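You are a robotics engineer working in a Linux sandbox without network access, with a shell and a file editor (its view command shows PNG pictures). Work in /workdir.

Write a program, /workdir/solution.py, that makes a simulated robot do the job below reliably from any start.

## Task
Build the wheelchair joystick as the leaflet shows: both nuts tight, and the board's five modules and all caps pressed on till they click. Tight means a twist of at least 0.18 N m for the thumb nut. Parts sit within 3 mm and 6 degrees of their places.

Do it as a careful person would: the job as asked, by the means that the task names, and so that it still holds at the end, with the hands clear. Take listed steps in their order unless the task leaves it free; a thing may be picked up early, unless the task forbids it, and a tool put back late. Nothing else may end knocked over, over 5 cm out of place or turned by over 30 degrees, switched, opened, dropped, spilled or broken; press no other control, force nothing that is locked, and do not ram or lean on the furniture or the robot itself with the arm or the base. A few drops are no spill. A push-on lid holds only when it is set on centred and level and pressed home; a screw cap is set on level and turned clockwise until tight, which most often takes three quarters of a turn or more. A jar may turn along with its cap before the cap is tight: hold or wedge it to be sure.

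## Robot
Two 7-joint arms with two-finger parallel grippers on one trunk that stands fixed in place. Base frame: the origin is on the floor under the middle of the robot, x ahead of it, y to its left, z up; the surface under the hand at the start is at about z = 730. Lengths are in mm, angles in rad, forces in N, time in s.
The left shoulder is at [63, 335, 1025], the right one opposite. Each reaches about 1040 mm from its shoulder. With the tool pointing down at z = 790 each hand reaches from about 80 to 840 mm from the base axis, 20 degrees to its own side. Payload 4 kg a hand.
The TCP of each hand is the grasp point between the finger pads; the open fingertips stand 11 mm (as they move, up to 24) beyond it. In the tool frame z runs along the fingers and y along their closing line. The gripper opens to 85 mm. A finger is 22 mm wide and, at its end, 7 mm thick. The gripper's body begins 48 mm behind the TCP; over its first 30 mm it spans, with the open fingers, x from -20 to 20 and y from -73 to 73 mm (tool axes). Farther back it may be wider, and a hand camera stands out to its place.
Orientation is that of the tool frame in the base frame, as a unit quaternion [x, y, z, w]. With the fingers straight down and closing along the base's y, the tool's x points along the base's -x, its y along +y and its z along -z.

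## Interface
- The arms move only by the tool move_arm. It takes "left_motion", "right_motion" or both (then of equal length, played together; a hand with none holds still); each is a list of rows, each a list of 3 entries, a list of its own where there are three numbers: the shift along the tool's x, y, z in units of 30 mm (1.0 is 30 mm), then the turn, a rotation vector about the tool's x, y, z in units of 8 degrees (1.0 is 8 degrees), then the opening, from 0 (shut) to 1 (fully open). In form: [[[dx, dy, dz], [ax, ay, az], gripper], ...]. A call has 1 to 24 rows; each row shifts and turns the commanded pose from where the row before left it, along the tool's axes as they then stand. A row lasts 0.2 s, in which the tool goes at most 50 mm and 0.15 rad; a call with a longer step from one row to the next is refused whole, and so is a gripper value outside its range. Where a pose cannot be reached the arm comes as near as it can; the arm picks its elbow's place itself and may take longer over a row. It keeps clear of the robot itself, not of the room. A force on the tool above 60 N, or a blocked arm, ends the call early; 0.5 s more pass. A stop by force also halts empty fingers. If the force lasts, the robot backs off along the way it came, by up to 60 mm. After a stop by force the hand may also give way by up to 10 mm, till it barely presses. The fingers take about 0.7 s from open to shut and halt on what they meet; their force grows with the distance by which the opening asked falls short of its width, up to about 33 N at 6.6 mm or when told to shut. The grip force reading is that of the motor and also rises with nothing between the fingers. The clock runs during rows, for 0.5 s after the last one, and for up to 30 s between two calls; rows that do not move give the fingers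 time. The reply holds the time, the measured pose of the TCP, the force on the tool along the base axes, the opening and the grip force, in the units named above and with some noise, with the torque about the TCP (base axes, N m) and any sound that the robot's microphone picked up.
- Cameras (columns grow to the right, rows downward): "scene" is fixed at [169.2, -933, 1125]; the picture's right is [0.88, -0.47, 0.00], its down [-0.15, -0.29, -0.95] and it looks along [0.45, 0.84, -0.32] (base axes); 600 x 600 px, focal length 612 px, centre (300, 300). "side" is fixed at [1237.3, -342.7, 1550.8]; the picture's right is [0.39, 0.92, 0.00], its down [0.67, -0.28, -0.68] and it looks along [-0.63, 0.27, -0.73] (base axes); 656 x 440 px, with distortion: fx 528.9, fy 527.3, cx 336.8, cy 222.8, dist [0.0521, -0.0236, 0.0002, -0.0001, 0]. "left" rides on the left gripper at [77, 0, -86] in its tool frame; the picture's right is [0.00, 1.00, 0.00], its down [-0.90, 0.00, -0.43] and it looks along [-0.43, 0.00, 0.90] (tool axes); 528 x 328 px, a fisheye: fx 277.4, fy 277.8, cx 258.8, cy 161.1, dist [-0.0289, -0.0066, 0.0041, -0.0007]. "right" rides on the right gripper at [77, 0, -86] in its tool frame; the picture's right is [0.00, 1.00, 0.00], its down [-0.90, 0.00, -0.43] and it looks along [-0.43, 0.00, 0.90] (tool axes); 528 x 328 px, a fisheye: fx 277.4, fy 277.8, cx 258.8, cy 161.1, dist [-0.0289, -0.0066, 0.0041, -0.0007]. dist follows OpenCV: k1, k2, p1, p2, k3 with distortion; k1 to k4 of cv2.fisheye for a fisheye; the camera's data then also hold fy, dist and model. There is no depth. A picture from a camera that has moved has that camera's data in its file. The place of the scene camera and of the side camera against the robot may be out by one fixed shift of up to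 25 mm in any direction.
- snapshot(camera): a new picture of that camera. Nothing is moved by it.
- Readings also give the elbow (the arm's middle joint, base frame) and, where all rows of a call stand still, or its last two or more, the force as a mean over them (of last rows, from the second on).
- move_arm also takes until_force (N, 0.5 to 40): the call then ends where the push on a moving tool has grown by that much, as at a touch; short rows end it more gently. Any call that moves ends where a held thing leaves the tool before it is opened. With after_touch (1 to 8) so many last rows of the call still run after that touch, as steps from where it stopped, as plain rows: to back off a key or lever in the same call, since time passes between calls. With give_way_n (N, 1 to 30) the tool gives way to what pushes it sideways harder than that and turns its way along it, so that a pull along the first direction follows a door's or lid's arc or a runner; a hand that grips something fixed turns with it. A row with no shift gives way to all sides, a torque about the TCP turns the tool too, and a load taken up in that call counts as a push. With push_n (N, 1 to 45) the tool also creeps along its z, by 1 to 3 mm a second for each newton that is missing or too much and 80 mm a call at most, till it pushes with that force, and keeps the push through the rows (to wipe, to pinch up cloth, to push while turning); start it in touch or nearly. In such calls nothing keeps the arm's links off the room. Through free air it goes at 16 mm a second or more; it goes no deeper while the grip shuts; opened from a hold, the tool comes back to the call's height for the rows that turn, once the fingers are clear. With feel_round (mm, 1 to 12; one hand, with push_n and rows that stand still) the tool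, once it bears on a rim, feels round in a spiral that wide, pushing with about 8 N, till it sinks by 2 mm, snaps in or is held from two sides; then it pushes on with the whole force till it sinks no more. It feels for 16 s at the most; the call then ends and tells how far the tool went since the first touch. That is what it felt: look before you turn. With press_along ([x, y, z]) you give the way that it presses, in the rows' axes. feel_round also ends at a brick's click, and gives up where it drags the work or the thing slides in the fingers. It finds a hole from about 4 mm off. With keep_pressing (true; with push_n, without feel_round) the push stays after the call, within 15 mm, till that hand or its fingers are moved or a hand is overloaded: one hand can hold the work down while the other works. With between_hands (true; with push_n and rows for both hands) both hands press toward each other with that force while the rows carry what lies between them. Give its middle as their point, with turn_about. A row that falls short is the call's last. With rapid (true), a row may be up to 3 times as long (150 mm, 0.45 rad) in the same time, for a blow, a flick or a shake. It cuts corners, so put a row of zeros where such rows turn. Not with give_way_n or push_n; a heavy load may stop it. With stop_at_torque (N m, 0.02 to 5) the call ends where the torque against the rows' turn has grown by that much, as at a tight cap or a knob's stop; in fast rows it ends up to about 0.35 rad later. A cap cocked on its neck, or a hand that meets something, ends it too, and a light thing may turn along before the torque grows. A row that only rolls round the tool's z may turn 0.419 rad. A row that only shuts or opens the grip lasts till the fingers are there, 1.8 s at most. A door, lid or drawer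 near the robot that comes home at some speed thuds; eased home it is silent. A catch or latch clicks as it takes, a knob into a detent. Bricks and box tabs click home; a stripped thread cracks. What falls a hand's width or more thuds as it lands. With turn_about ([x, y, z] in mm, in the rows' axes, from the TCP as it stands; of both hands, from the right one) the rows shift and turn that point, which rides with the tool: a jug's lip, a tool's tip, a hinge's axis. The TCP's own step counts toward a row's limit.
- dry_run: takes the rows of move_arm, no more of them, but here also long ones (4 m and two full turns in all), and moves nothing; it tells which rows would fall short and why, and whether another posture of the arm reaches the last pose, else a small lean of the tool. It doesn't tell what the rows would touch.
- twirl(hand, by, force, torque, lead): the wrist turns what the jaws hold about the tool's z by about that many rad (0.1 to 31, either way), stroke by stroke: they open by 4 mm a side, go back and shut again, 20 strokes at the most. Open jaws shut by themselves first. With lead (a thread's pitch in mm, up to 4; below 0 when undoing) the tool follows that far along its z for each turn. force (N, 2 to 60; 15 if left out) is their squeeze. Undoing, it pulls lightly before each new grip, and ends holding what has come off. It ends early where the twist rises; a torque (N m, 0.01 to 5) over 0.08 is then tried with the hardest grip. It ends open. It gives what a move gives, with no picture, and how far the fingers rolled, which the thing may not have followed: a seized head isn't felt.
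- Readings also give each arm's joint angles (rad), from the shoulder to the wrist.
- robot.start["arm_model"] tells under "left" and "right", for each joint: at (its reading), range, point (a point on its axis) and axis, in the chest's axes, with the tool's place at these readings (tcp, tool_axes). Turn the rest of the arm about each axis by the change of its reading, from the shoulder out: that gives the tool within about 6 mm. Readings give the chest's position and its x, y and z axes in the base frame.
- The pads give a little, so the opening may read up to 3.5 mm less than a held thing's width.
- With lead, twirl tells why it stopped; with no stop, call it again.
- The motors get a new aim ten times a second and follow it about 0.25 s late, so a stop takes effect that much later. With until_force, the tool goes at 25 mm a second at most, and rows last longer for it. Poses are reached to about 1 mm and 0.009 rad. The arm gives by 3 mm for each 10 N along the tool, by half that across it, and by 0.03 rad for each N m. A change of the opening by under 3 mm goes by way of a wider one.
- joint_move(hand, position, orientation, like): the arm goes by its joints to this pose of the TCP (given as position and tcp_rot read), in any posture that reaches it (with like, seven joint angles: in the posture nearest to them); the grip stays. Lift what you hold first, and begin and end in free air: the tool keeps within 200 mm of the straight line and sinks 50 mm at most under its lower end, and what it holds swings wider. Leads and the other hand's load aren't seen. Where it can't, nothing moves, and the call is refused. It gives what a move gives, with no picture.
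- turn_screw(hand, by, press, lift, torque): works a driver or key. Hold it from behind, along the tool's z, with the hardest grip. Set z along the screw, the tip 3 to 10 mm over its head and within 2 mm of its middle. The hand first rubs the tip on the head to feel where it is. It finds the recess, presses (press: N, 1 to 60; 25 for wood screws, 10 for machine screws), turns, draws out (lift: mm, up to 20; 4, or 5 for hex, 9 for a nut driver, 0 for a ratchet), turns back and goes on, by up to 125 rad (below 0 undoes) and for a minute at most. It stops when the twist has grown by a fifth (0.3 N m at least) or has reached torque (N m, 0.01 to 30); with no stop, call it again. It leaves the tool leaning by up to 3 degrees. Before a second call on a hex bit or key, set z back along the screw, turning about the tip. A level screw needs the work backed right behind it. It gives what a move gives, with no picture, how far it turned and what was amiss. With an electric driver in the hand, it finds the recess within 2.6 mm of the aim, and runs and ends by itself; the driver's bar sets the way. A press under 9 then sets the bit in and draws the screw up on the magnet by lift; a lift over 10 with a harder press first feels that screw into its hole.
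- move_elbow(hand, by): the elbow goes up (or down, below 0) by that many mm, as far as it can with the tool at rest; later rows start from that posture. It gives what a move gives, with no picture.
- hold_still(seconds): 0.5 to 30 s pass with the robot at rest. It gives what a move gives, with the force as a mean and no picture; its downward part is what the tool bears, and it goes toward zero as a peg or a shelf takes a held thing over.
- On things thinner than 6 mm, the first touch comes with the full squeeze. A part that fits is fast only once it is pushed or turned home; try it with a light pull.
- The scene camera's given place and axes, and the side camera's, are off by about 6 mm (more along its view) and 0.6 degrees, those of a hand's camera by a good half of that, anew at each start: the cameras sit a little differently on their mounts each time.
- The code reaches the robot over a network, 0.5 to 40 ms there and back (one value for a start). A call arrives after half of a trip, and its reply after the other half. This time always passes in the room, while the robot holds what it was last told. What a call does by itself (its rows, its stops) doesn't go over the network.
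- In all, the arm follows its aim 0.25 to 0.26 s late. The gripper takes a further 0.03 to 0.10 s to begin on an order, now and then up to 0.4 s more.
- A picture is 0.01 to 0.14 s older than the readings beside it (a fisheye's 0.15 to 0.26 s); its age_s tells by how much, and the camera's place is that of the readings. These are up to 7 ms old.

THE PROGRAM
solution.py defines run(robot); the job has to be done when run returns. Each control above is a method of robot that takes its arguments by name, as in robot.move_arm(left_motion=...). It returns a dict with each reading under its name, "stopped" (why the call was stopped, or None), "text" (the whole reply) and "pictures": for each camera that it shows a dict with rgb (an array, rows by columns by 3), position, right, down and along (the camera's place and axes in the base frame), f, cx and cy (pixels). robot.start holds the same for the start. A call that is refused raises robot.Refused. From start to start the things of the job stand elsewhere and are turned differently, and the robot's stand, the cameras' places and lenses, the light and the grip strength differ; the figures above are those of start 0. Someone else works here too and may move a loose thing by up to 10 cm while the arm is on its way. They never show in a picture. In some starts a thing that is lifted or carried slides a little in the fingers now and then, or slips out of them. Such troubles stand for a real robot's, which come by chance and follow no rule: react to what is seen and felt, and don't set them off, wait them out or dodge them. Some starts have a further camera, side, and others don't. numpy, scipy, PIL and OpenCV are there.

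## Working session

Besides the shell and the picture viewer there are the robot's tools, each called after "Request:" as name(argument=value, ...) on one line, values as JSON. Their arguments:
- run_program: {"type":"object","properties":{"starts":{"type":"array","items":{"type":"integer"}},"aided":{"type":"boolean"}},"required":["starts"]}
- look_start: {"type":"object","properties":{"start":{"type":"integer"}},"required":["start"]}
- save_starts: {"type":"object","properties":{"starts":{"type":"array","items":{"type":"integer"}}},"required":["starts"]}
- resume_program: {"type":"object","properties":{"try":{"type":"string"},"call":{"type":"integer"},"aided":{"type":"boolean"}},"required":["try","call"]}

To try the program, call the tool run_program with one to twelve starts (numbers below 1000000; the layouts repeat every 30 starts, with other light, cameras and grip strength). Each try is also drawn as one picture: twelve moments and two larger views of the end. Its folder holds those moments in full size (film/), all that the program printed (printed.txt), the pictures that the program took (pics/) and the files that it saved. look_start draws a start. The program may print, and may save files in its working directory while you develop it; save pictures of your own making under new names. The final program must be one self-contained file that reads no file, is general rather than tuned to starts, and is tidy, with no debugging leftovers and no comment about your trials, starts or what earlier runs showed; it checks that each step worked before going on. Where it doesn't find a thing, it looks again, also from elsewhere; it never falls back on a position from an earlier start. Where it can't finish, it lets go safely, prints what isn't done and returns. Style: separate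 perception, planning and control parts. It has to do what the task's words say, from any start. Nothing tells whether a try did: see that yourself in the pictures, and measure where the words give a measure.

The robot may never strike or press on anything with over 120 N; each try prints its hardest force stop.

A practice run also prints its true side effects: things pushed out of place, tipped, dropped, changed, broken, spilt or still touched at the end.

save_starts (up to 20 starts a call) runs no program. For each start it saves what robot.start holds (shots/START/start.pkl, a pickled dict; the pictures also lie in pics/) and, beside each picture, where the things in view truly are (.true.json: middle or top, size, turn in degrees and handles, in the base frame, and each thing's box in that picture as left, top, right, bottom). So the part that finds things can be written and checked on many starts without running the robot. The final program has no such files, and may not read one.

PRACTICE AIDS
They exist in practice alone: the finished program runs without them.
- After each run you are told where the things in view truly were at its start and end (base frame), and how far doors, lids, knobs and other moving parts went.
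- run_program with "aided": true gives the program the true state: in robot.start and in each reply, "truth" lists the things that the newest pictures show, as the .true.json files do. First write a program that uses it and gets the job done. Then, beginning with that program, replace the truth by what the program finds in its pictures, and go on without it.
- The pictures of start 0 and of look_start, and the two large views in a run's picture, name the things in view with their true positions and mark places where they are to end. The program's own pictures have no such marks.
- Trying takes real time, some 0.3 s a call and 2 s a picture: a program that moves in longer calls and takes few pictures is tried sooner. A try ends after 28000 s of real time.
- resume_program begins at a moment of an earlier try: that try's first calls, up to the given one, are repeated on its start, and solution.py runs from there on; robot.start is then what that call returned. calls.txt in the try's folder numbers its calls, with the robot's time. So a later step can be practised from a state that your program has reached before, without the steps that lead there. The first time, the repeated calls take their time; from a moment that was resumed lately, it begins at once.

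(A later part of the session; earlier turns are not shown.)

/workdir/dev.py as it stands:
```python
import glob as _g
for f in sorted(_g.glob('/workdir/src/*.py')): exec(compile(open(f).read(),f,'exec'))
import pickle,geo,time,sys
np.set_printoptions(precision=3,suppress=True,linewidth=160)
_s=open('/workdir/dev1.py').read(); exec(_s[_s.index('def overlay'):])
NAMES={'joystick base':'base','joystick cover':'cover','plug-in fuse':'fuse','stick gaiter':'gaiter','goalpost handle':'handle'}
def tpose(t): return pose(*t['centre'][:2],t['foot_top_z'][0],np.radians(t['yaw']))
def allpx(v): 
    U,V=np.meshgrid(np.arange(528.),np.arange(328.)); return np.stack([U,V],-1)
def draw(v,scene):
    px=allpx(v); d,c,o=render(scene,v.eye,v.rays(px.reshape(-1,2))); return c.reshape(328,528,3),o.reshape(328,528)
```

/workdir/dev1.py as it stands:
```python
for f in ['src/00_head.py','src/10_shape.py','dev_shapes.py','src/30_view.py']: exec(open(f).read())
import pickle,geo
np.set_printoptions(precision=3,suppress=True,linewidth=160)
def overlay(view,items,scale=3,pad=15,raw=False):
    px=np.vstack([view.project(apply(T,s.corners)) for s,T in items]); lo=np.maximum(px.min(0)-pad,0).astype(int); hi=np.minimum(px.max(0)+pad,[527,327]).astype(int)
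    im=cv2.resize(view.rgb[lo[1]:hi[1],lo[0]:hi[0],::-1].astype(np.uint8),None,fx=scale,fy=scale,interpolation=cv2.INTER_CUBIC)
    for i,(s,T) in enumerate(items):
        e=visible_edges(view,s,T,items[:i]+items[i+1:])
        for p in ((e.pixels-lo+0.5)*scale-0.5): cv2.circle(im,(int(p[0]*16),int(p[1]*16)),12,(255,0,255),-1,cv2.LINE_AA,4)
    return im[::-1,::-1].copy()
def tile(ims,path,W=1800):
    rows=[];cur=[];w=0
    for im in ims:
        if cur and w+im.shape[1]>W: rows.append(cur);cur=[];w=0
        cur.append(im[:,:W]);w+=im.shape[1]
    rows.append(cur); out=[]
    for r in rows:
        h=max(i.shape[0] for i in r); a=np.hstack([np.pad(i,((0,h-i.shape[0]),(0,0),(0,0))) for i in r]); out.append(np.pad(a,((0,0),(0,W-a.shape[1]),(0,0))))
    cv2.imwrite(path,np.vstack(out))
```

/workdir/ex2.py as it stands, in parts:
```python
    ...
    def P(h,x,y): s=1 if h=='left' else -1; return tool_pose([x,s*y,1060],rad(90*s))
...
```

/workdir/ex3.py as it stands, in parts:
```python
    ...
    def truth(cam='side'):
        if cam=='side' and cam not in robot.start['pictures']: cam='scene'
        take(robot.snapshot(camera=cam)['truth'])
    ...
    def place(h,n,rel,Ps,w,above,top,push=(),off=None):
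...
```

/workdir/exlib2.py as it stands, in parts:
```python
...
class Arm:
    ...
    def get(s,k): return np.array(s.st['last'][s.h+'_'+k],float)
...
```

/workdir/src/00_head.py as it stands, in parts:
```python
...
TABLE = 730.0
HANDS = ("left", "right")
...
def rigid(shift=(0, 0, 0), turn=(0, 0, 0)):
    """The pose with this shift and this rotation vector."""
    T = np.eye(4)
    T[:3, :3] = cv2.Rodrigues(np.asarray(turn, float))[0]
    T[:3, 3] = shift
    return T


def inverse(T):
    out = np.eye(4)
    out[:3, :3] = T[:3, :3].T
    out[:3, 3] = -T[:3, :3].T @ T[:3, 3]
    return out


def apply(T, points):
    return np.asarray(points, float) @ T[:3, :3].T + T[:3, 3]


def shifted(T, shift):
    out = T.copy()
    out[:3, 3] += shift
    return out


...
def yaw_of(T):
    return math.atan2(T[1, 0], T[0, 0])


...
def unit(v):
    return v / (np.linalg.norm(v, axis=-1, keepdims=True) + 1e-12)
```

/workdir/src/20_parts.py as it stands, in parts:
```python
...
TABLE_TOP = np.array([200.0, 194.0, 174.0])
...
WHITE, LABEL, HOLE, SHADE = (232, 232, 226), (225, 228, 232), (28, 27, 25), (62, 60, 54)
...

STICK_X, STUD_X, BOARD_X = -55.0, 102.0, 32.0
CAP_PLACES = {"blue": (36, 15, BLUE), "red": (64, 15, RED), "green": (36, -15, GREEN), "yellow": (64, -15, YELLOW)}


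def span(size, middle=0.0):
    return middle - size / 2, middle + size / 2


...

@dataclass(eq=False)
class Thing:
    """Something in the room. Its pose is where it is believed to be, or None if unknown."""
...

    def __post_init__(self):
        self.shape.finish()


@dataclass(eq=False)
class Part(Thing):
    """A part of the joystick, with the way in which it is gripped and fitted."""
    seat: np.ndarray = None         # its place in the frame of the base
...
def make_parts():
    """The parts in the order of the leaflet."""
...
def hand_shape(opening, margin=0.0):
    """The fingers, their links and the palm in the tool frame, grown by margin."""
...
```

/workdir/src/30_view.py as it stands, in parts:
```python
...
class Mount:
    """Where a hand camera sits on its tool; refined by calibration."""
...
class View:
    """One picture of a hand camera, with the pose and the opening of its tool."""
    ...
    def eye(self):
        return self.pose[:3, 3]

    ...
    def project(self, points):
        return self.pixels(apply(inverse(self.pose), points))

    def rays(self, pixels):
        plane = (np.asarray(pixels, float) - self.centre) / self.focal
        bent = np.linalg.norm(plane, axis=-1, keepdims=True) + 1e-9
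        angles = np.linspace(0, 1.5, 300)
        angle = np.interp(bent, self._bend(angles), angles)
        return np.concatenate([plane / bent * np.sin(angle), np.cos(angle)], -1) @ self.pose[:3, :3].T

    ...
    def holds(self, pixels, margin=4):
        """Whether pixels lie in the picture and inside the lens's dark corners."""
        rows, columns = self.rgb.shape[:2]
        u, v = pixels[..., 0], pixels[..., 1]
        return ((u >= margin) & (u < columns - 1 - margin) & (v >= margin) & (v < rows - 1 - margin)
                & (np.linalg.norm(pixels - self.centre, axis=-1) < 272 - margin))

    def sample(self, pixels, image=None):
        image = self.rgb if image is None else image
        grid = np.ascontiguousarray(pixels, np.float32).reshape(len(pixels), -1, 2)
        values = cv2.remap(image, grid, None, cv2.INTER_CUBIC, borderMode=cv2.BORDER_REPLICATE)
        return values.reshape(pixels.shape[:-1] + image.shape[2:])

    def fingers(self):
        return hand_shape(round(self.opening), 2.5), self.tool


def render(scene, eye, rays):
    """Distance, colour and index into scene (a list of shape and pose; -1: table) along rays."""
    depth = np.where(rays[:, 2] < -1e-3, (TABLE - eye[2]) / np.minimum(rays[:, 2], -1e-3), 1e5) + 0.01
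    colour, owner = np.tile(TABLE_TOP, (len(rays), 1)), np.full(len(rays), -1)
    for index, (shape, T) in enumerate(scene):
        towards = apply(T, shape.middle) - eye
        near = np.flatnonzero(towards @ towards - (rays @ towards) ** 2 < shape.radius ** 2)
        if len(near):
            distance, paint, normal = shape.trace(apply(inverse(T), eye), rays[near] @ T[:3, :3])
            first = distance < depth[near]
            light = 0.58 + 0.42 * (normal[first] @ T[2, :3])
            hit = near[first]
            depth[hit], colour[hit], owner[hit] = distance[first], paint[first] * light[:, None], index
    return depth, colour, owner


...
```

View /workdir/tmp/a.png

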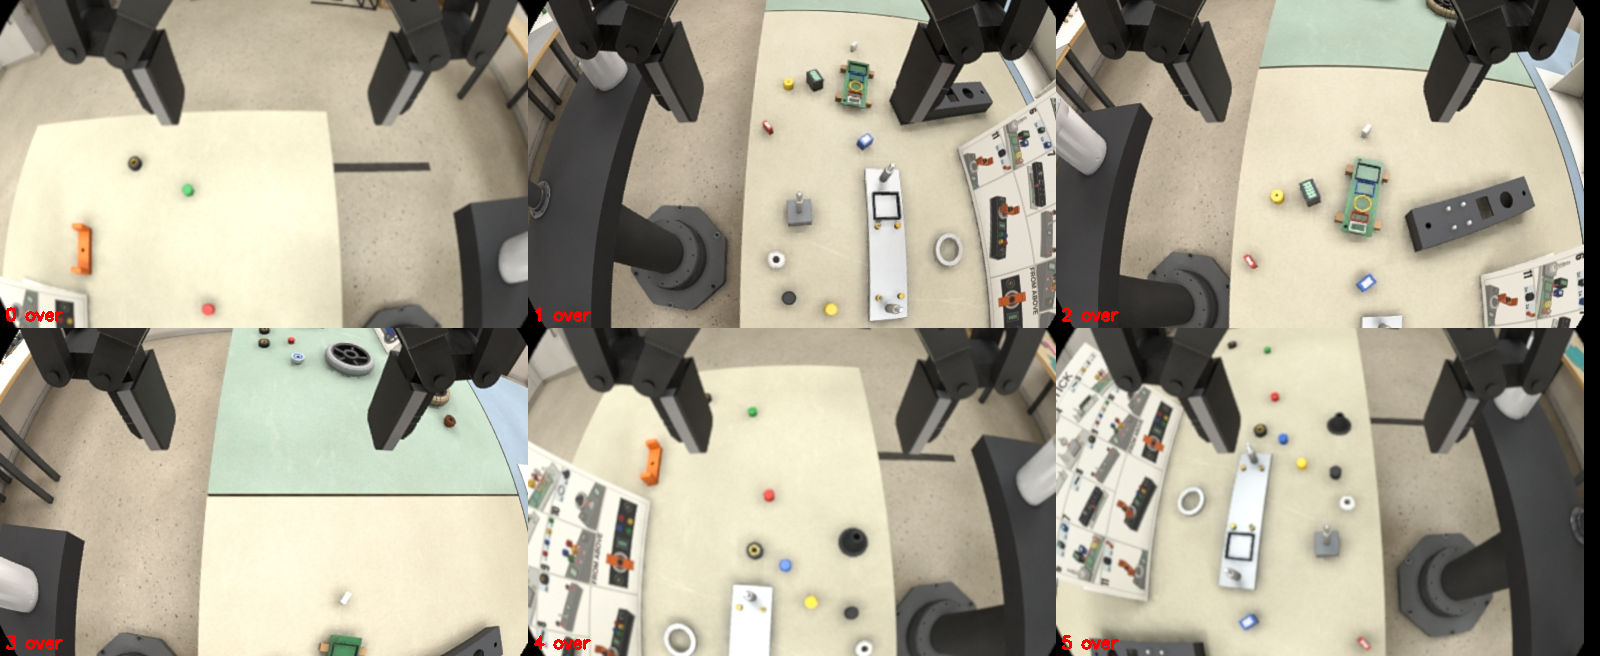

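```bash
cd /workdir && cat > data.py <<'E'
exec(open('dev.py').read())
def load(run,mounts=None):
    pics=pickle.load(open(run+'/pics.pkl','rb')); M=mounts or {h:Mount() for h in HANDS}; V=[]
    for p in pics:
        v=View(p,p['tcp'],p['width'],M[p['hand']]); v.name=p['name']; v.hand=p['hand']; v.truth=p.get('truth',[]); V.append(v)
    return V
def alltruth(V):
    th={}
    for v in V:
        for t in v.truth: th[(t['name'],tuple(t['centre']))]=t
    return [th[k] for k in sorted(th)]
E
cat > t10.py <<'E'
exec(open('data.py').read())
ims=[]
for s in (30,31,32,34,35,36,37,38,39,40,41,33):
    V=load('runs/010_start%d'%s); T=alltruth(V); print(s,len(T),sorted(set(t['name'] for t in T)-set(x['name'] for x in geo.truth(0))))
    X,Y=np.meshgrid(np.arange(1050,150,-2.),np.arange(700,-750,-2.),indexing='ij'); P=np.stack([X,Y,0*X+738],-1)
    best=np.zeros(X.shape); out=np.zeros(X.shape+(3,))
    for v in V:
        px=v.project(P); r=unit(P-v.eye); d,c,o=render([v.fingers()],v.eye,r.reshape(-1,3)); q=np.where(v.holds(px)&(o.reshape(X.shape)<0),-r[...,2],0)
        m=q>best; out[m]=v.sample(px)[m]; best[m]=q[m]
    ims.append(np.clip(out,0,255).astype(np.uint8)[...,::-1].copy())
    if len(ims)==6: break
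tile(ims,'tmp/a.png',1460)
E
time python3 t10.py
```

```text
30 16 []
31 16 []
32 16 []
34 16 []
35 16 []
36 16 []
real	0m51.322s
user	0m54.865s
sys	0m1.729s
```

View /workdir/tmp/a.png

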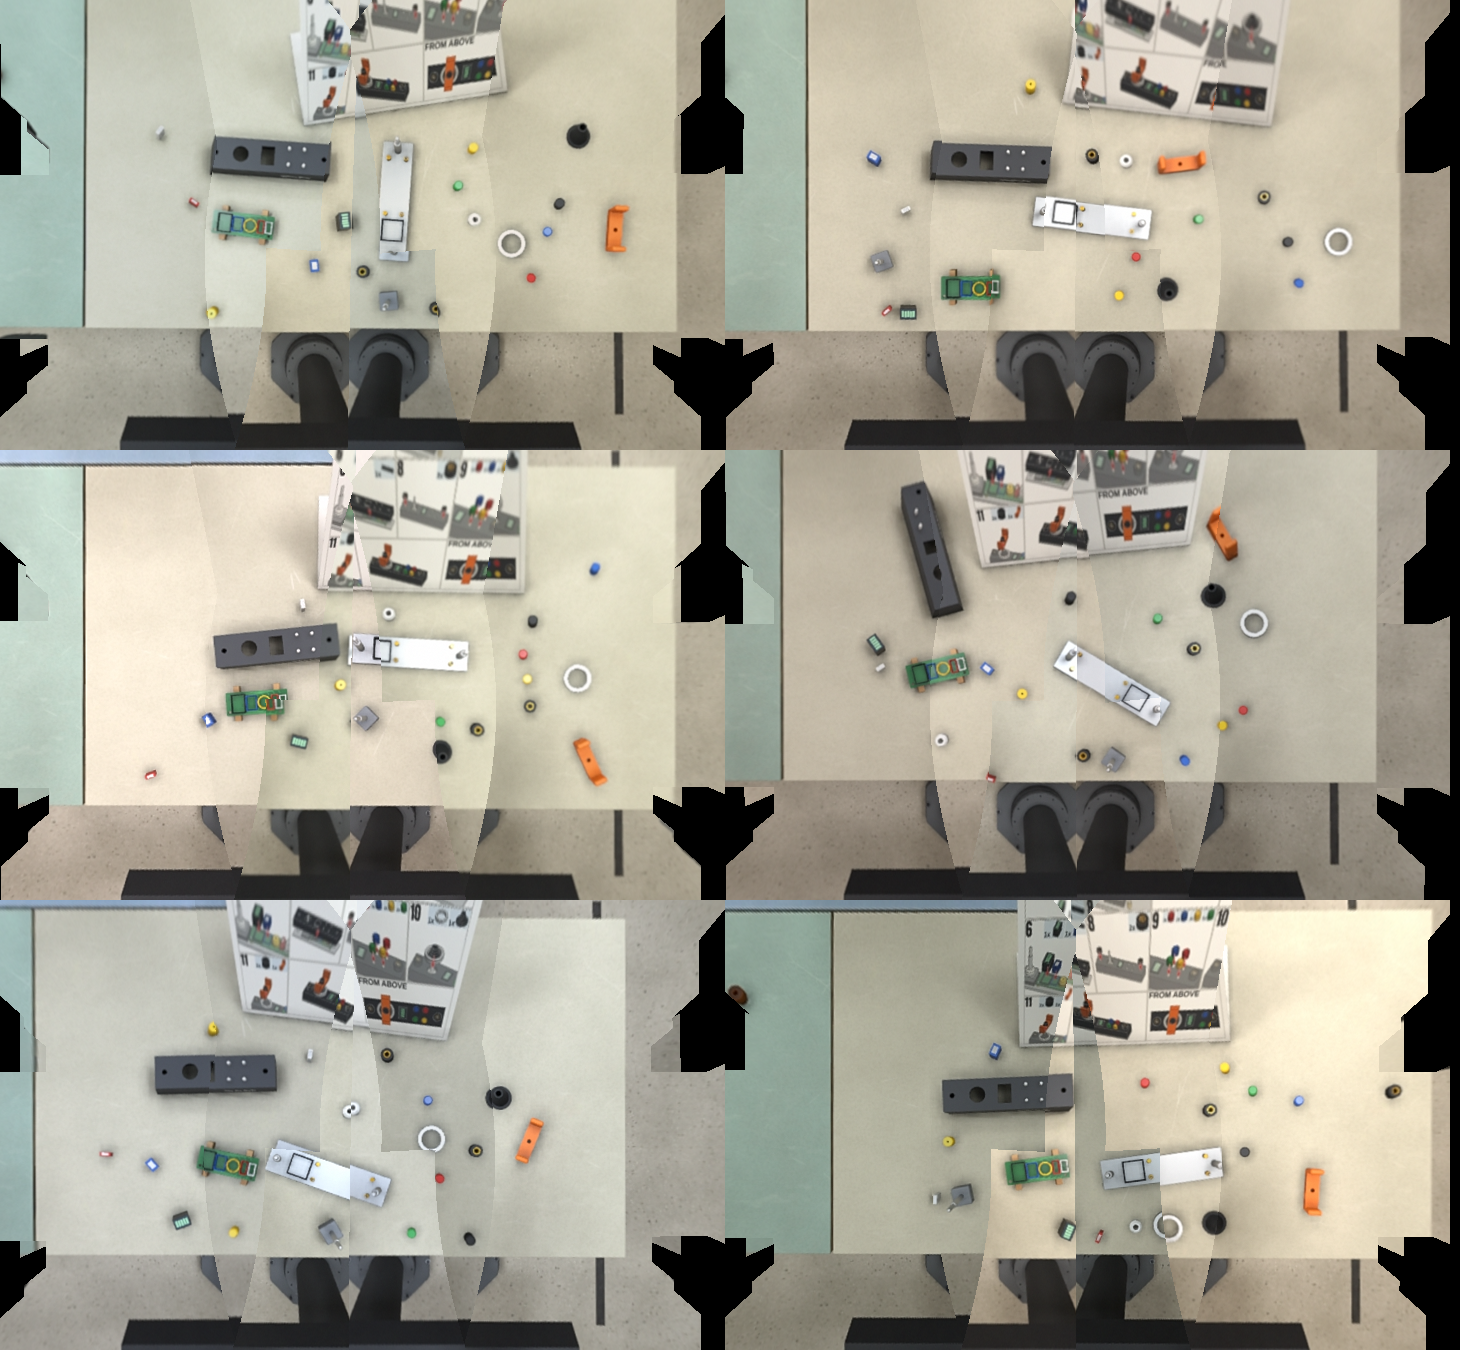

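```bash
cd /workdir && cat > src/10_shape.py <<'E'
# ======================================================================================
# Shapes: boxes and turned profiles, in a frame at the middle of each thing's foot
# ======================================================================================

def hit_boxes(boxes, eye, rays):
    """Distance (nan for a miss) and normal where each ray meets its box."""
    t = ((boxes - eye) / rays[:, None]).T
    near, far = np.minimum(t[:, 0], t[:, 1]), np.maximum(t[:, 0], t[:, 1])
    enter = np.maximum(np.maximum(near[0], near[1]), near[2])
    leave = np.minimum(np.minimum(far[0], far[1]), far[2])
    return np.where(enter < leave, enter, np.nan), (near == enter).T


def hit_rings(rings, eye, rays):
    """Distance (nan for a miss) and normal where each ray meets its slice of a cone."""
    (x, y, r0, z0, r1, z1), (dx, dy, dz) = rings.T, rays.T
    z1 = np.where(z0 == z1, z0 + np.abs(r1 - r0) / 500, z1)
    ex, ey, slope = eye[0] - x, eye[1] - y, (r1 - r0) / (z1 - z0)
    r = r0 + slope * (eye[2] - z0)
    a, b = dx * dx + dy * dy - (slope * dz) ** 2 + 1e-12, ex * dx + ey * dy - r * slope * dz
    square = b * b - a * (ex * ex + ey * ey - r * r)
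    roots = (np.array([[-1.0], [1.0]]) * np.sqrt(np.where(square > 0, square, np.nan)) - b) / a
    heights = eye[2] + roots * dz
    t = np.fmin(*np.where((heights - z0) * (heights - z1) <= 0, roots, np.nan))
    return t, np.column_stack([ex + t * dx, ey + t * dy, -slope * (r + slope * t * dz)])


class Shape:
    """A rigid thing as coloured boxes and rings, which can be ray traced and has edges."""

    def __init__(self, spacing=1.6):
        self.spacing = spacing
        self.blocks, self.slices, self.lines, self.circles = [], [], [], []

    def block(self, x, y, z, colour):
        """A box without edges of its own; x, y and z are pairs of limits."""
        self.blocks.append((np.array([x, y, z], float).T, colour))
        return self

    def outline(self, x, y, z):
        corners = np.array([(x[0], y[0], z), (x[1], y[0], z), (x[1], y[1], z), (x[0], y[1], z)], float)
        self.lines += [corners[[i - 1, i]] for i in range(4)]
        return self

    def cage(self, x, y, z):
        self.lines += [np.array([(a, b, z[0]), (a, b, z[1])], float) for a in x for b in y]
        return self.outline(x, y, z[0]).outline(x, y, z[1])

    def box(self, x, y, z, colour):
        return self.block(x, y, z, colour).cage(x, y, z)

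    def label(self, x, y, z, colour):
        return self.block(x, y, (z - 0.1, z + 0.05), colour).outline(x, y, z + 0.05)

    def frame(self, x, y, z, wall, colour):
        """Four walls round the opening x by y, with a lead-in at the top."""
        xo, yo = (x[0] - wall, x[1] + wall), (y[0] - wall, y[1] + wall)
        throat = z[1] - 1.5
        for thick, zs in ((wall, (z[0], throat)), (wall / 3, (throat, z[1]))):
            for side in (0, 1):
                inward = thick if side == 0 else -thick
                self.block(sorted((xo[side], xo[side] + inward)), yo, zs, colour)
                self.block(xo, sorted((yo[side], yo[side] + inward)), zs, colour)
        return self.cage(xo, yo, z).outline(x, y, z[0]).outline(x, y, throat)

    def turned(self, x, y, profile, colour):
        """A surface round the vertical through (x, y); the profile lists (radius, height)."""
        self.slices += [(np.array([x, y, *a, *b], float), colour) for a, b in zip(profile, profile[1:])]
        self.circles += [np.array([x, y, z, r], float) for r, z in profile if r > 0]
        return self

    def spot(self, x, y, radius, z, colour):
        return self.turned(x, y, [(radius, z + 0.08), (0, z + 0.08)], colour)

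    def joined(self, other, shift):
        """A new shape of this one and the other, shifted."""
        both, (x, y, z) = Shape(self.spacing), shift
        both.blocks = self.blocks + [(box + shift, colour) for box, colour in other.blocks]
        both.slices = self.slices + [(ring + (x, y, 0, z, 0, z), colour) for ring, colour in other.slices]
        both.lines = self.lines + [line + shift for line in other.lines]
        both.circles = self.circles + [circle + (x, y, z, 0) for circle in other.circles]
        return both.finish()

    def finish(self):
        self.boxes = np.array([box for box, _ in self.blocks]).reshape(-1, 2, 3)
        self.rings = np.array([ring for ring, _ in self.slices]).reshape(-1, 6)
        self.colours = np.array([colour for _, colour in self.blocks + self.slices], float)
        x, y, r0, z0, r1, z1 = self.rings.T
        outer = np.maximum(r0, r1)
        self.centres = np.vstack([self.boxes.mean(1), np.c_[x, y, (z0 + z1) / 2]])
        self.halves = np.vstack([(self.boxes[:, 1] - self.boxes[:, 0]) / 2, np.c_[outer, 0 * x, abs(z1 - z0) / 2]])
        points, tangents = [], []
        for a, b in self.lines:
            count = int(np.clip(np.linalg.norm(b - a) / self.spacing, 2, 60))
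            points.append(a + np.outer((np.arange(count) + 0.5) / count, b - a))
            tangents.append(np.tile(unit(b - a), (count, 1)))
        for x, y, z, r in self.circles:
            angles = np.linspace(0, 2 * math.pi, int(np.clip(6.3 * r / self.spacing, 10, 60)), False)
            c, s = np.cos(angles), np.sin(angles)
            points.append(np.c_[x + r * c, y + r * s, np.full_like(c, z)])
            tangents.append(np.c_[-s, c, 0 * c])
        self.points, self.tangents = np.vstack(points), np.vstack(tangents)
        self.low, self.high = self.points.min(0), self.points.max(0)
        self.corners = np.array(list(itertools.product(*zip(self.low, self.high))))
        self.middle = (self.low + self.high) / 2
        self.radius = np.linalg.norm(self.points - self.middle, axis=1).max() + 1
        return self

    def edges(self, eye):
        """Points and directions of the creases and of the outlines as seen from eye."""
        points, tangents = [self.points], [self.tangents]
        for x, y, r0, z0, r1, z1 in self.rings:
            if abs(z1 - z0) < 3.5:
                continue
            away = math.hypot(eye[0] - x, eye[1] - y)
            cosine = (r0 + (r1 - r0) * (eye[2] - z0) / (z1 - z0)) / max(away, 1e-6)
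            if abs(cosine) > 0.97:
                continue
            share = np.linspace(0, 1, int(np.clip(abs(z1 - z0) / self.spacing, 2, 20)) + 2)[1:-1]
            for side in (-1, 1):
                angle = math.atan2(eye[1] - y, eye[0] - x) + side * math.acos(cosine)
                a, b = (np.array([x + r * math.cos(angle), y + r * math.sin(angle), z])
                        for r, z in ((r0, z0), (r1, z1)))
                points.append(a + np.outer(share, b - a))
                tangents.append(np.tile(unit(b - a), (len(share), 1)))
        return np.vstack(points), np.vstack(tangents)

    def trace(self, eye, rays):
        """The rays from eye that meet the shape, with the distance, colour and normal of the first hit."""
        towards = self.centres - eye
        piece, ray = np.nonzero((towards @ rays.T) ** 2 > (towards ** 2 - self.halves ** 2).sum(1)[:, None])
        along, count = rays[ray] + 1e-12, np.searchsorted(piece, len(self.boxes))
        distance, normal = map(np.concatenate, zip(
            hit_boxes(self.boxes[piece[:count]], eye, along[:count]),
            hit_rings(self.rings[piece[count:] - len(self.boxes)], eye, along[count:])))
        depth = np.full(len(rays), np.inf)
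        hits = np.flatnonzero(distance > 0)
        np.minimum.at(depth, ray[hits], distance[hits])
        first = hits[distance[hits] == depth[ray[hits]]]
        facing = -np.sign((normal[first] * along[first]).sum(1, keepdims=True))
        return ray[first], distance[first], self.colours[piece[first]], unit(normal[first]) * facing

    def distance(self, points, most):
        """How near the nearest of the points comes to the shape, up to most; rings count as solid."""
        points = points[((points > self.low - most) & (points < self.high + most)).all(1)]
        if not len(points):
            return most
        x, y, z = np.abs(points.T[:, None] - self.centres.T[:, :, None])
        rings = slice(len(self.boxes), None)
        x[rings], y[rings] = np.hypot(x[rings], y[rings]), 0
        outside = sum(np.maximum(d - half[:, None], 0) ** 2 for d, half in zip((x, y, z), self.halves.T))
        return min(most, math.sqrt(outside.min()))


def gap(a, at_a, b, at_b, most):
    """The distance between two shapes at their poses, up to most; zero if they meet."""
    a_in_b = inverse(at_b) @ at_a
    if np.linalg.norm(np.maximum(np.abs(apply(a_in_b, a.middle) - b.middle) - b.high + b.middle, 0)) > a.radius + most:
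        return most
    return min(b.distance(apply(a_in_b, a.points), most), a.distance(apply(inverse(a_in_b), b.points), most))
E
python3 - <<'E'
import re
s=open('/workdir/src/30_view.py').read()
old=s[s.index("        if len(near):\n            distance, paint"):s.index("    return depth, colour, owner")]
new='''        if len(near):
            hit, distance, paint, normal = shape.trace(apply(inverse(T), eye), rays[near] @ T[:3, :3])
            first = distance < depth[near[hit]]
            light = 0.58 + 0.42 * (normal[first] @ T[2, :3])
            hit = near[hit[first]]
            depth[hit], colour[hit], owner[hit] = distance[first], paint[first] * light[:, None], index
'''
s=s.replace(old,new)
open('/workdir/src/30_view.py','w').write(s)
E
cat > t10.py <<'E'
exec(open('data.py').read())
V=load('runs/011_start71'); P={p.name:p for p in make_parts()}
print([(i,v.name) for i,v in enumerate(V)])
ims=[]
for i in (8,12,34):
    v=V[i]; sc=[v.fingers()]+[(P[NAMES.get(t['name'],t['name'])].shape,tpose(t)) for t in v.truth if NAMES.get(t['name'],t['name']) in P]
    t=time.time(); c,o=draw(v,sc); print(time.time()-t)
    ims+= [v.rgb[::-1,::-1,::-1].astype(np.uint8),c[::-1,::-1,::-1].astype(np.uint8)]
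tile(ims,'tmp/a.png',1056)
E
python3 t10.py
```

```text
[(0, 'before stick unit'), (1, 'held0 stick unit'), (2, 'held1 stick unit'), (3, 'after stick unit'), (4, 'before centring cone'), (5, 'held0 centring cone'), (6, 'held1 centring cone'), (7, 'after centring cone'), (8, 'before circuit board'), (9, 'held0 circuit board'), (10, 'held1 circuit board'), (11, 'after circuit board'), (12, 'before buzzer'), (13, 'held0 buzzer'), (14, 'held1 buzzer'), (15, 'after buzzer'), (16, 'before plug-in fuse'), (17, 'held0 plug-in fuse'), (18, 'held1 plug-in fuse'), (19, 'after plug-in fuse'), (20, 'before radio module'), (21, 'held0 radio module'), (22, 'held1 radio module'), (23, 'after radio module'), (24, 'before display'), (25, 'held0 display'), (26, 'held1 display'), (27, 'after display'), (28, 'before relay'), (29, 'held0 relay'), (30, 'held1 relay'), (31, 'after relay'), (32, 'before joystick cover'), (33, 'held0 joystick cover'), (34, 'held1 joystick cover'), (35, 'after joystick cover'), (36, 'before thumb nut'), (37, 'held0 thumb nut'), (38, 'held1 thumb nut'), (39, 'after thumb nut'), (40, 'before thumb nut'), (41, 'held0 thumb nut'), (42, 'held1 thumb nut'), (43, 'after thumb nut'), (44, 'before key cap'), (45, 'held0 key cap'), (46, 'held1 key cap'), (47, 'after key cap'), (48, 'before key cap'), (49, 'held0 key cap'), (50, 'held1 key cap'), (51, 'after key cap'), (52, 'before key cap'), (53, 'held0 key cap'), (54, 'held1 key cap'), (55, 'after key cap'), (56, 'before key cap'), (57, 'held0 key cap'), (58, 'held1 key cap'), (59, 'after key cap'), (60, 'before stick gaiter'), (61, 'held0 stick gaiter'), (62, 'held1 stick gaiter'), (63, 'after stick gaiter'), (64, 'before gaiter ring'), (65, 'held0 gaiter ring'), (66, 'held1 gaiter ring'), (67, 'after gaiter ring'), (68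, 'before goalpost handle'), (69, 'held0 goalpost handle'), (70, 'held1 goalpost handle'), (71, 'after goalpost handle'), (72, 'before handle cap'), (73, 'held0 handle cap'), (74, 'held1 handle cap'), (75, 'after handle cap')]
0.42485928535461426
0.34753847122192383
0.5391840934753418
```

View /workdir/tmp/a.png

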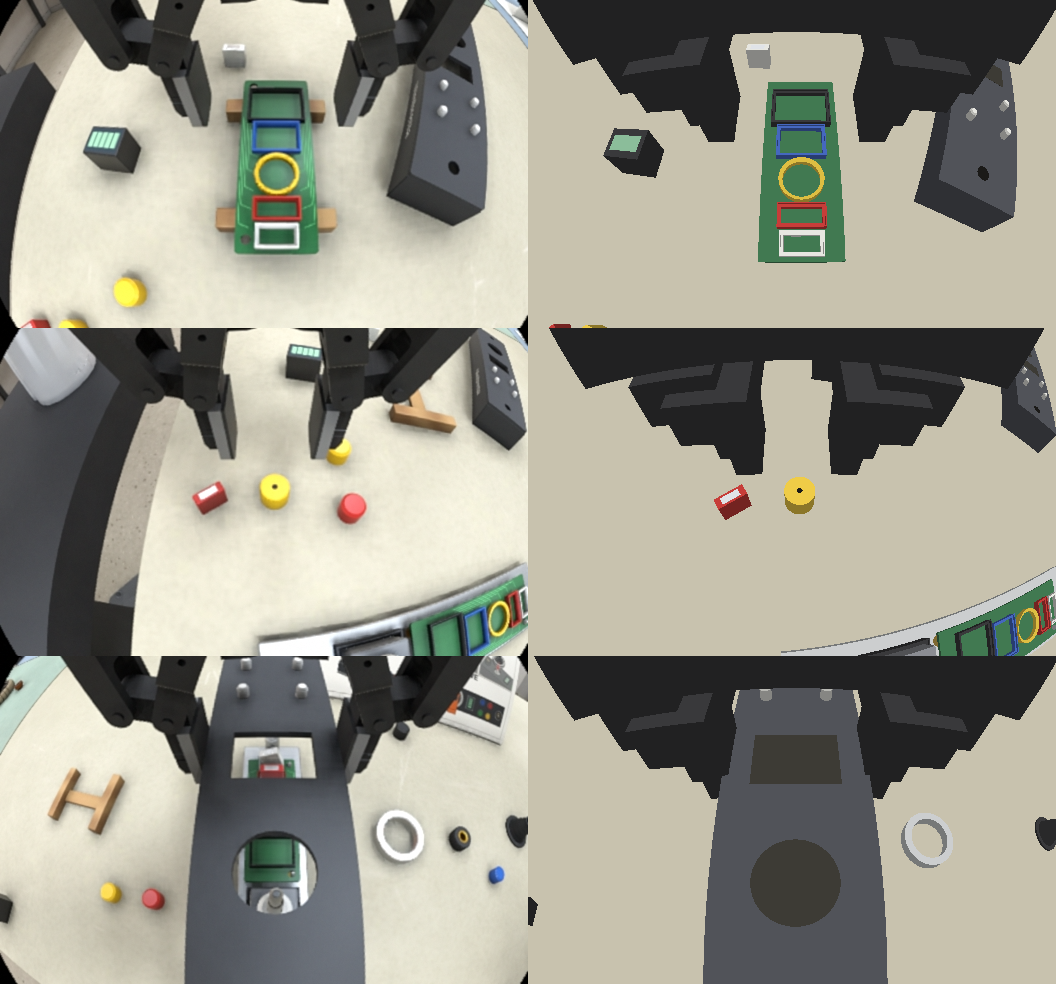

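```bash
cd /workdir && cat > src/30_view.py <<'E'
# ======================================================================================
# Perception: pictures, and what a scene of shapes would look like in them
# ======================================================================================

CAMERA_PLACE = np.array([77.0, 0.0, -86.0])
CAMERA_AXES = np.array([[0, -0.9026, -0.4305], [1, 0, 0], [0, -0.4305, 0.9026]])
HUES = np.array([[0.707, 0.408], [-0.707, 0.408], [0.0, -0.816]])


def render(scene, eye, rays):
    """Distance, colour and index into scene (a list of shape and pose; -1: table) along rays."""
    depth = np.where(rays[:, 2] < -1e-3, (TABLE - eye[2]) / np.minimum(rays[:, 2], -1e-3), 1e5) + 0.01
    colour, owner = np.tile(TABLE_TOP, (len(rays), 1)), np.full(len(rays), -1)
    for index, (shape, T) in enumerate(scene):
        towards = apply(T, shape.middle) - eye
        near = np.flatnonzero(towards @ towards - (rays @ towards) ** 2 < shape.radius ** 2)
        if len(near):
            hit, distance, paint, normal = shape.trace(apply(inverse(T), eye), rays[near] @ T[:3, :3])
            first = distance < depth[near[hit]]
            light = 0.62 + 0.38 * (normal[first] @ T[2, :3])
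            hit = near[hit[first]]
            depth[hit], colour[hit], owner[hit] = distance[first], paint[first] * light[:, None], index
    return depth, colour, owner


def features(colours):
    """Colours, as shares of the table's, turned into brightness and two hues that are zero on the table."""
    level = colours.mean(-1, keepdims=True)
    hue = 5 * (colours @ HUES) / (level + 0.25)
    hue /= 1 + np.linalg.norm(hue, axis=-1, keepdims=True)
    return np.concatenate([level - 1, hue], -1).astype(np.float32)


def blur(image, sigma):
    return cv2.GaussianBlur(image.astype(np.float32), (0, 0), sigma)


class Mount:
    """Where a hand camera sits on its tool; refined by calibration."""

    def __init__(self):
        self.pose = np.eye(4)
        self.pose[:3, :3], self.pose[:3, 3] = Rotation.from_matrix(CAMERA_AXES).as_matrix(), CAMERA_PLACE


class View:
    """One picture of a hand camera, with the pose and the opening of its tool."""

    def __init__(self, picture, position, opening, mount):
        self.rgb = picture["rgb"].astype(np.float32)
        self.focal = np.array([picture["f"], picture["fy"]])
        self.centre = np.array([picture["cx"], picture["cy"]])
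        self.distortion = np.array(picture["dist"], float)
        axes = np.column_stack([picture["right"], picture["down"], picture["along"]])
        self.tool = np.eye(4)
        self.tool[:3, :3] = Rotation.from_matrix(axes @ CAMERA_AXES.T).as_matrix()
        self.tool[:3, 3] = position
        self.opening, self.mount = opening, mount

    @property
    def pose(self):
        return self.tool @ self.mount.pose

    @property
    def eye(self):
        return self.pose[:3, 3]

    def _bend(self, angle):
        return angle * np.polyval(np.r_[self.distortion[::-1], 1.0], angle * angle)

    def pixels(self, local):
        """Pixels of points that are given in the camera's own frame."""
        across = np.hypot(local[..., 0], local[..., 1]) + 1e-9
        scale = self._bend(np.minimum(np.arctan2(across, local[..., 2]), 1.5)) / across
        return local[..., :2] * scale[..., None] * self.focal + self.centre

    def project(self, points):
        return self.pixels(apply(inverse(self.pose), points))

    def rays(self, pixels):
        plane = (np.asarray(pixels, float) - self.centre) / self.focal
        bent = np.linalg.norm(plane, axis=-1, keepdims=True) + 1e-9
        angles = np.linspace(0, 1.5, 300)
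        angle = np.interp(bent, self._bend(angles), angles)
        return np.concatenate([plane / bent * np.sin(angle), np.cos(angle)], -1) @ self.pose[:3, :3].T

    def sample(self, image, pixels):
        grid = np.ascontiguousarray(pixels, np.float32).reshape(len(pixels), -1, 2)
        values = cv2.remap(image, grid, None, cv2.INTER_CUBIC, borderMode=cv2.BORDER_CONSTANT)
        return values.reshape(pixels.shape[:-1] + image.shape[2:])

    def shows(self, pixels):
        """Whether pixels lie inside the picture and its dark corners, and not on the hand."""
        return self.sample(self.unmasked, pixels) > 0.9

    @cached_property
    def unmasked(self):
        rows, columns = self.rgb.shape[:2]
        pixels = np.stack(np.meshgrid(np.arange(0.5, columns, 2), np.arange(0.5, rows, 2)), -1)
        hand = [(hand_shape(round(self.opening), 2.0), self.tool)]
        free = render(hand, self.eye, self.rays(pixels).reshape(-1, 3))[2].reshape(pixels.shape[:2]) < 0
        free &= np.linalg.norm(pixels - self.centre, axis=-1) < 268
        free[[0, -1]] = free[:, [0, -1]] = False
        return cv2.resize(free.astype(np.float32), (columns, rows))

    @cached_property
    def features(self):
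        """The picture's features, taken against the table's own colour and its light from place to place."""
        smooth = blur(self.rgb, 1.5)
        level = smooth.mean(-1) + 1
        tint = smooth / level[..., None]
        red, green, blue = np.moveaxis(smooth, -1, 0)
        creamy = (self.unmasked > 0.9) & (red > 0.94 * green) & (red < 1.2 * green) & (blue > 0.76 * green)
        creamy &= (blue < 0.95 * np.maximum(red, green)) & (level > 90)
        if creamy.sum() < 2000:
            creamy = self.unmasked > 0.9
        bright = creamy & (level >= np.median(level[creamy]))
        table_tint, table_level = np.median(tint[bright], 0), np.median(level[bright])
        bare = (np.linalg.norm(tint - table_tint, axis=-1) < 0.035) & (level > 0.6 * table_level)
        bare &= self.unmasked > 0.9
        light = (blur(level * bare, 16) + 0.02 * table_level) / (blur(bare, 16) + 0.02)
        return features(self.rgb / (light[..., None] * table_tint))
E
cat > src/32_find.py <<'E'
# ======================================================================================
# Perception: finding things on the table
# ======================================================================================

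def correlate(image, template):
    return cv2.matchTemplate(np.ascontiguousarray(image, np.float32), np.ascontiguousarray(template, np.float32),
                             cv2.TM_CCORR)


def likeness(picture, valid, template, support):
    """For every shift of template over picture, how alike the two are on support: 1 is the same."""
    picture, energy = picture * valid[..., None], (template ** 2).sum(-1)
    expected = np.maximum(correlate(valid, energy), 0.7 * energy.sum())
    return 2 * correlate(picture, template) / (correlate((picture ** 2).sum(-1), support) + expected + 1e-6)


def template_of(shape, T, eye, points, cell, softness):
    """The features of shape at T on a grid of points, and the cells on it or close to it."""
    _, colour, owner = render([(shape, T)], eye, unit(points - eye).reshape(-1, 3))
    colour, covered = (colour / TABLE_TOP).reshape(points.shape), (owner == 0).reshape(points.shape[:2])
    shadow = np.where(covered, 1, 1 - 0.3 * blur(covered, 3 / cell))
    near = ndimage.distance_transform_edt(~covered) < 1.5 + 3.5 / cell
    return features(blur(colour * shadow[..., None], softness)), near


def grid(middle, cell, half_x, half_y):
    x, y = np.meshgrid(np.arange(-half_x, half_x + 1), np.arange(-half_y, half_y + 1), indexing="ij")
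    return middle + cell * np.stack([x, y, 0 * x], -1)


def summit(scores):
    """The index of the highest score, to a fraction of a cell."""
    i, j = np.unravel_index(scores.argmax(), scores.shape)
    padded = np.pad(scores, 1, mode="reflect")
    lines = padded[i:i + 3, j + 1], padded[i + 1, j:j + 3]
    return np.array([i, j]) + [0.5 * (a - c) / min(a - 2 * b + c, -1e-6) for a, b, c in lines]


def match(view, shape, poses, reach, others=()):
    """The likeness and the pose, of the poses shifted by up to reach, at which view shows shape best."""
    middle, eye = np.mean([apply(T, shape.middle) for T in poses], 0), view.eye
    pixel = np.linalg.norm(middle - eye) / view.focal[0]
    cell = max(pixel, shape.radius / 55)
    outline = np.vstack([apply(T, shape.points[::5]) for T in poses]) - eye
    extent = np.abs(eye + outline * (middle[2] - eye[2]) / np.minimum(outline[:, 2:], -20) - middle).max(0)
    slack = math.ceil(reach / cell)
    points = grid(middle, cell, *(np.minimum((extent[:2] + 4) / cell, 110).astype(int) + 3 + slack))
    pixels = view.project(points)
    valid = view.shows(pixels)
    if not valid.any():
        return 0.0, poses[0]
    hidden = render(others, eye, unit(points - eye).reshape(-1, 3))[2].reshape(valid.shape) >= 0
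    valid &= ~ndimage.binary_dilation(hidden, iterations=2)
    picture, best = view.sample(view.features, pixels), (0.0, poses[0])
    for T in poses:
        template, support = template_of(shape, T, eye, points[slack:-slack, slack:-slack], cell, 0.9 * pixel / cell)
        scores = likeness(picture, valid, template, support)
        if scores.max() > best[0]:
            best = float(scores.max()), shifted(T, [*(summit(scores) - slack) * cell, 0])
    return best


def turned_about_middle(shape, T, angles):
    pivot = pose(*apply(T, shape.middle))
    return [pivot @ pose(yaw=angle) @ inverse(pivot) @ T for angle in angles]


def yaw_step(shape):
    return float(np.clip(4.5 / shape.radius, 0.05, 0.4))


class Map:
    """The table from above, put together from the steepest of several views of each place."""

    CELL = 2.5

    def __init__(self, views, middle, half_size):
        self.points = grid(np.array([*middle[:2], TABLE + 10]), self.CELL, *(int(h / self.CELL) for h in half_size))
        self.views, self.picture = views, np.zeros(self.points.shape, np.float32)
        self.source, steepest = np.full(self.points.shape[:2], -1), np.full(self.points.shape[:2], 0.4)
        for index, view in enumerate(views):
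            pixels, steepness = view.project(self.points), unit(view.eye - self.points)[..., 2]
            better = view.shows(pixels) & (steepness > steepest)
            self.picture[better] = view.sample(view.features, pixels)[better]
            self.source[better], steepest[better] = index, steepness[better]
        self.valid = self.source >= 0

    def blank(self, shape, T):
        """Takes a thing that has been found out of the map."""
        for index, view in enumerate(self.views):
            own = np.nonzero(self.source == index)
            covered = render([(shape, T)], view.eye, unit(self.points[own] - view.eye))[2] == 0
            self.valid[own[0][covered], own[1][covered]] = False

    def candidates(self, thing, stance, count):
        """The poses at which the map looks most like the thing, lying in that stance."""
        shape, half = thing.shape, int(thing.shape.radius / self.CELL) + 4
        stance = shifted(stance, [*-apply(stance, shape.middle)[:2], TABLE])
        poses = [pose(yaw=yaw) @ stance for yaw in np.arange(0, thing.repeat(stance) or 1e-3, 1.5 * yaw_step(shape))]
        points, eye = grid(np.array([0, 0, TABLE]), self.CELL, half, half), np.array([0, 0, 5000.0])
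        picture, valid = np.pad(self.picture, ((half, half), (half, half), (0, 0))), np.pad(self.valid, half)
        scores = np.array([likeness(picture, valid, *template_of(shape, T, eye, points, self.CELL, 0.7)) for T in poses])
        best = scores.max(0)
        peaks = np.argwhere((best == ndimage.maximum_filter(best, 9)) & (best > 0.25))
        found = []
        for i, j in sorted(peaks, key=lambda peak: -best[tuple(peak)])[:count]:
            found.append(shifted(poses[scores[:, i, j].argmax()], [*self.points[i, j, :2], 0]))
        return found

    def leaflet(self):
        """The pose of the leaflet: a printed band of its width, with bare table before and beside its foot."""
        printed = np.where(self.valid, np.minimum(np.linalg.norm(self.picture, axis=-1) / 0.16, 1), 0.5)
        points, printed, best = grid(np.zeros(3), 2 * self.CELL, 56, 56), blur(printed, 1)[::2, ::2], (-1, None)
        for yaw in np.arange(-0.9, 0.9, 0.02):
            behind, beside, _ = np.moveaxis(apply(pose(yaw=-yaw), points), -1, 0)
            within, strip = np.abs(beside) < LEAFLET_WIDTH / 2, np.abs(beside) < LEAFLET_WIDTH / 2 + 35
            regions = ((1, within & (behind > 0) & (behind < 110)), (-0.7, within & (behind < 0) & (behind > -25)),
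                       (-0.3, strip & ~within & (behind > 0) & (behind < 60)))
            scores = correlate(np.pad(printed, 56, constant_values=0.5), sum(w * r / r.sum() for w, r in regions))
            if scores.max() > best[0]:
                x, y = self.points[0, 0, :2] + 2 * self.CELL * summit(scores)
                best = scores.max(), pose(x, y, TABLE, yaw) @ rigid(turn=(0, LEAFLET_LEAN, 0))
        return best[1]
E
python3 - <<'E'
s=open('/workdir/src/20_parts.py').read()
s=s.replace('''    def __post_init__(self):
        self.shape.finish()
''','''    def __post_init__(self):
        self.shape.finish()

    def repeat(self, T):
        """The turn about the vertical after which it looks the same when it lies as in T."""
        return self.period if abs(T[2, 2]) > 0.9 else 2 * math.pi
''')
s=s.replace('''STICK_X, STUD_X, BOARD_X = -55.0, 102.0, 32.0
''','''STICK_X, STUD_X, BOARD_X = -55.0, 102.0, 32.0
LEAFLET_WIDTH, LEAFLET_HEIGHT, LEAFLET_LEAN = 420.0, 297.0, 0.4
''')
s=s.replace('''@dataclass(eq=False)
class Thing:''','''def leaflet_shape():
    """The leaflet with the stand behind it, in the frame of the leaning sheet."""
    return Shape(7).box((-3, 110), span(LEAFLET_WIDTH + 10), (0, LEAFLET_HEIGHT + 5), WHITE)


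@dataclass(eq=False)
class Thing:''')
open('/workdir/src/20_parts.py','w').write(s)
E
cat > t10.py <<'E'
exec(open('data.py').read())
ims=[]; L=Thing('leaflet',leaflet_shape())
for s in (30,31,32,34,35,36,37,38,39,40,41,33):
    V=load('runs/010_start%d'%s); t=time.time(); m=Map(V,(620,-30),(400,700)); t1=time.time(); T=m.leaflet(); print(s,T[:2,3],np.degrees(yaw_of(T)).round(1),t1-t,time.time()-t1)
    f=m.picture; im=np.clip(128+np.stack([f[...,0]*200-f[...,2]*250,f[...,0]*200-f[...,1]*200+f[...,2]*120,f[...,0]*200+f[...,1]*200+f[...,2]*120],-1),0,255).astype(np.uint8)
    a,b=[(apply(T,[0,y,0])[:2]-m.points[0,0,:2])/m.CELL for y in(-210,210)]; cv2.line(im,(int(a[1]),int(a[0])),(int(b[1]),int(b[0])),(255,0,255),1)
    ims.append(im[::-1,::-1].copy())
tile(ims,'tmp/a.png',1690)
E
python3 t10.py
```

```text
30 [ 823.361 -117.223] 9.2 1.3618237972259521 0.4161245822906494
31 [ 808.211 -185.125] -5.7 1.1161363124847412 0.4868149757385254
32 [ 756.923 -138.491] -1.1 1.1676197052001953 0.38196372985839844
34 [824.747 -19.625] 5.7 1.1525025367736816 0.4740426540374756
35 [786.499   9.851] -8.0 1.1554946899414062 0.38832926750183105
36 [ 750.566 -103.564] 2.3 1.304856538772583 0.45908331871032715
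37 [791.558 -82.565] -8.0 1.441431999206543 0.37402796745300293
38 [716.964  40.496] -3.4 1.0146126747131348 0.4593338966369629
39 [723.761   5.308] 3.4 1.0763139724731445 0.3776545524597168
40 [800.826 167.028] 4.6 1.3896327018737793 0.3995029926300049
41 [661.779 -61.33 ] 1.1 1.197065830230713 0.4857211112976074
33 [822.126 -83.944] 0.0 1.039154052734375 0.35286450386047363
```

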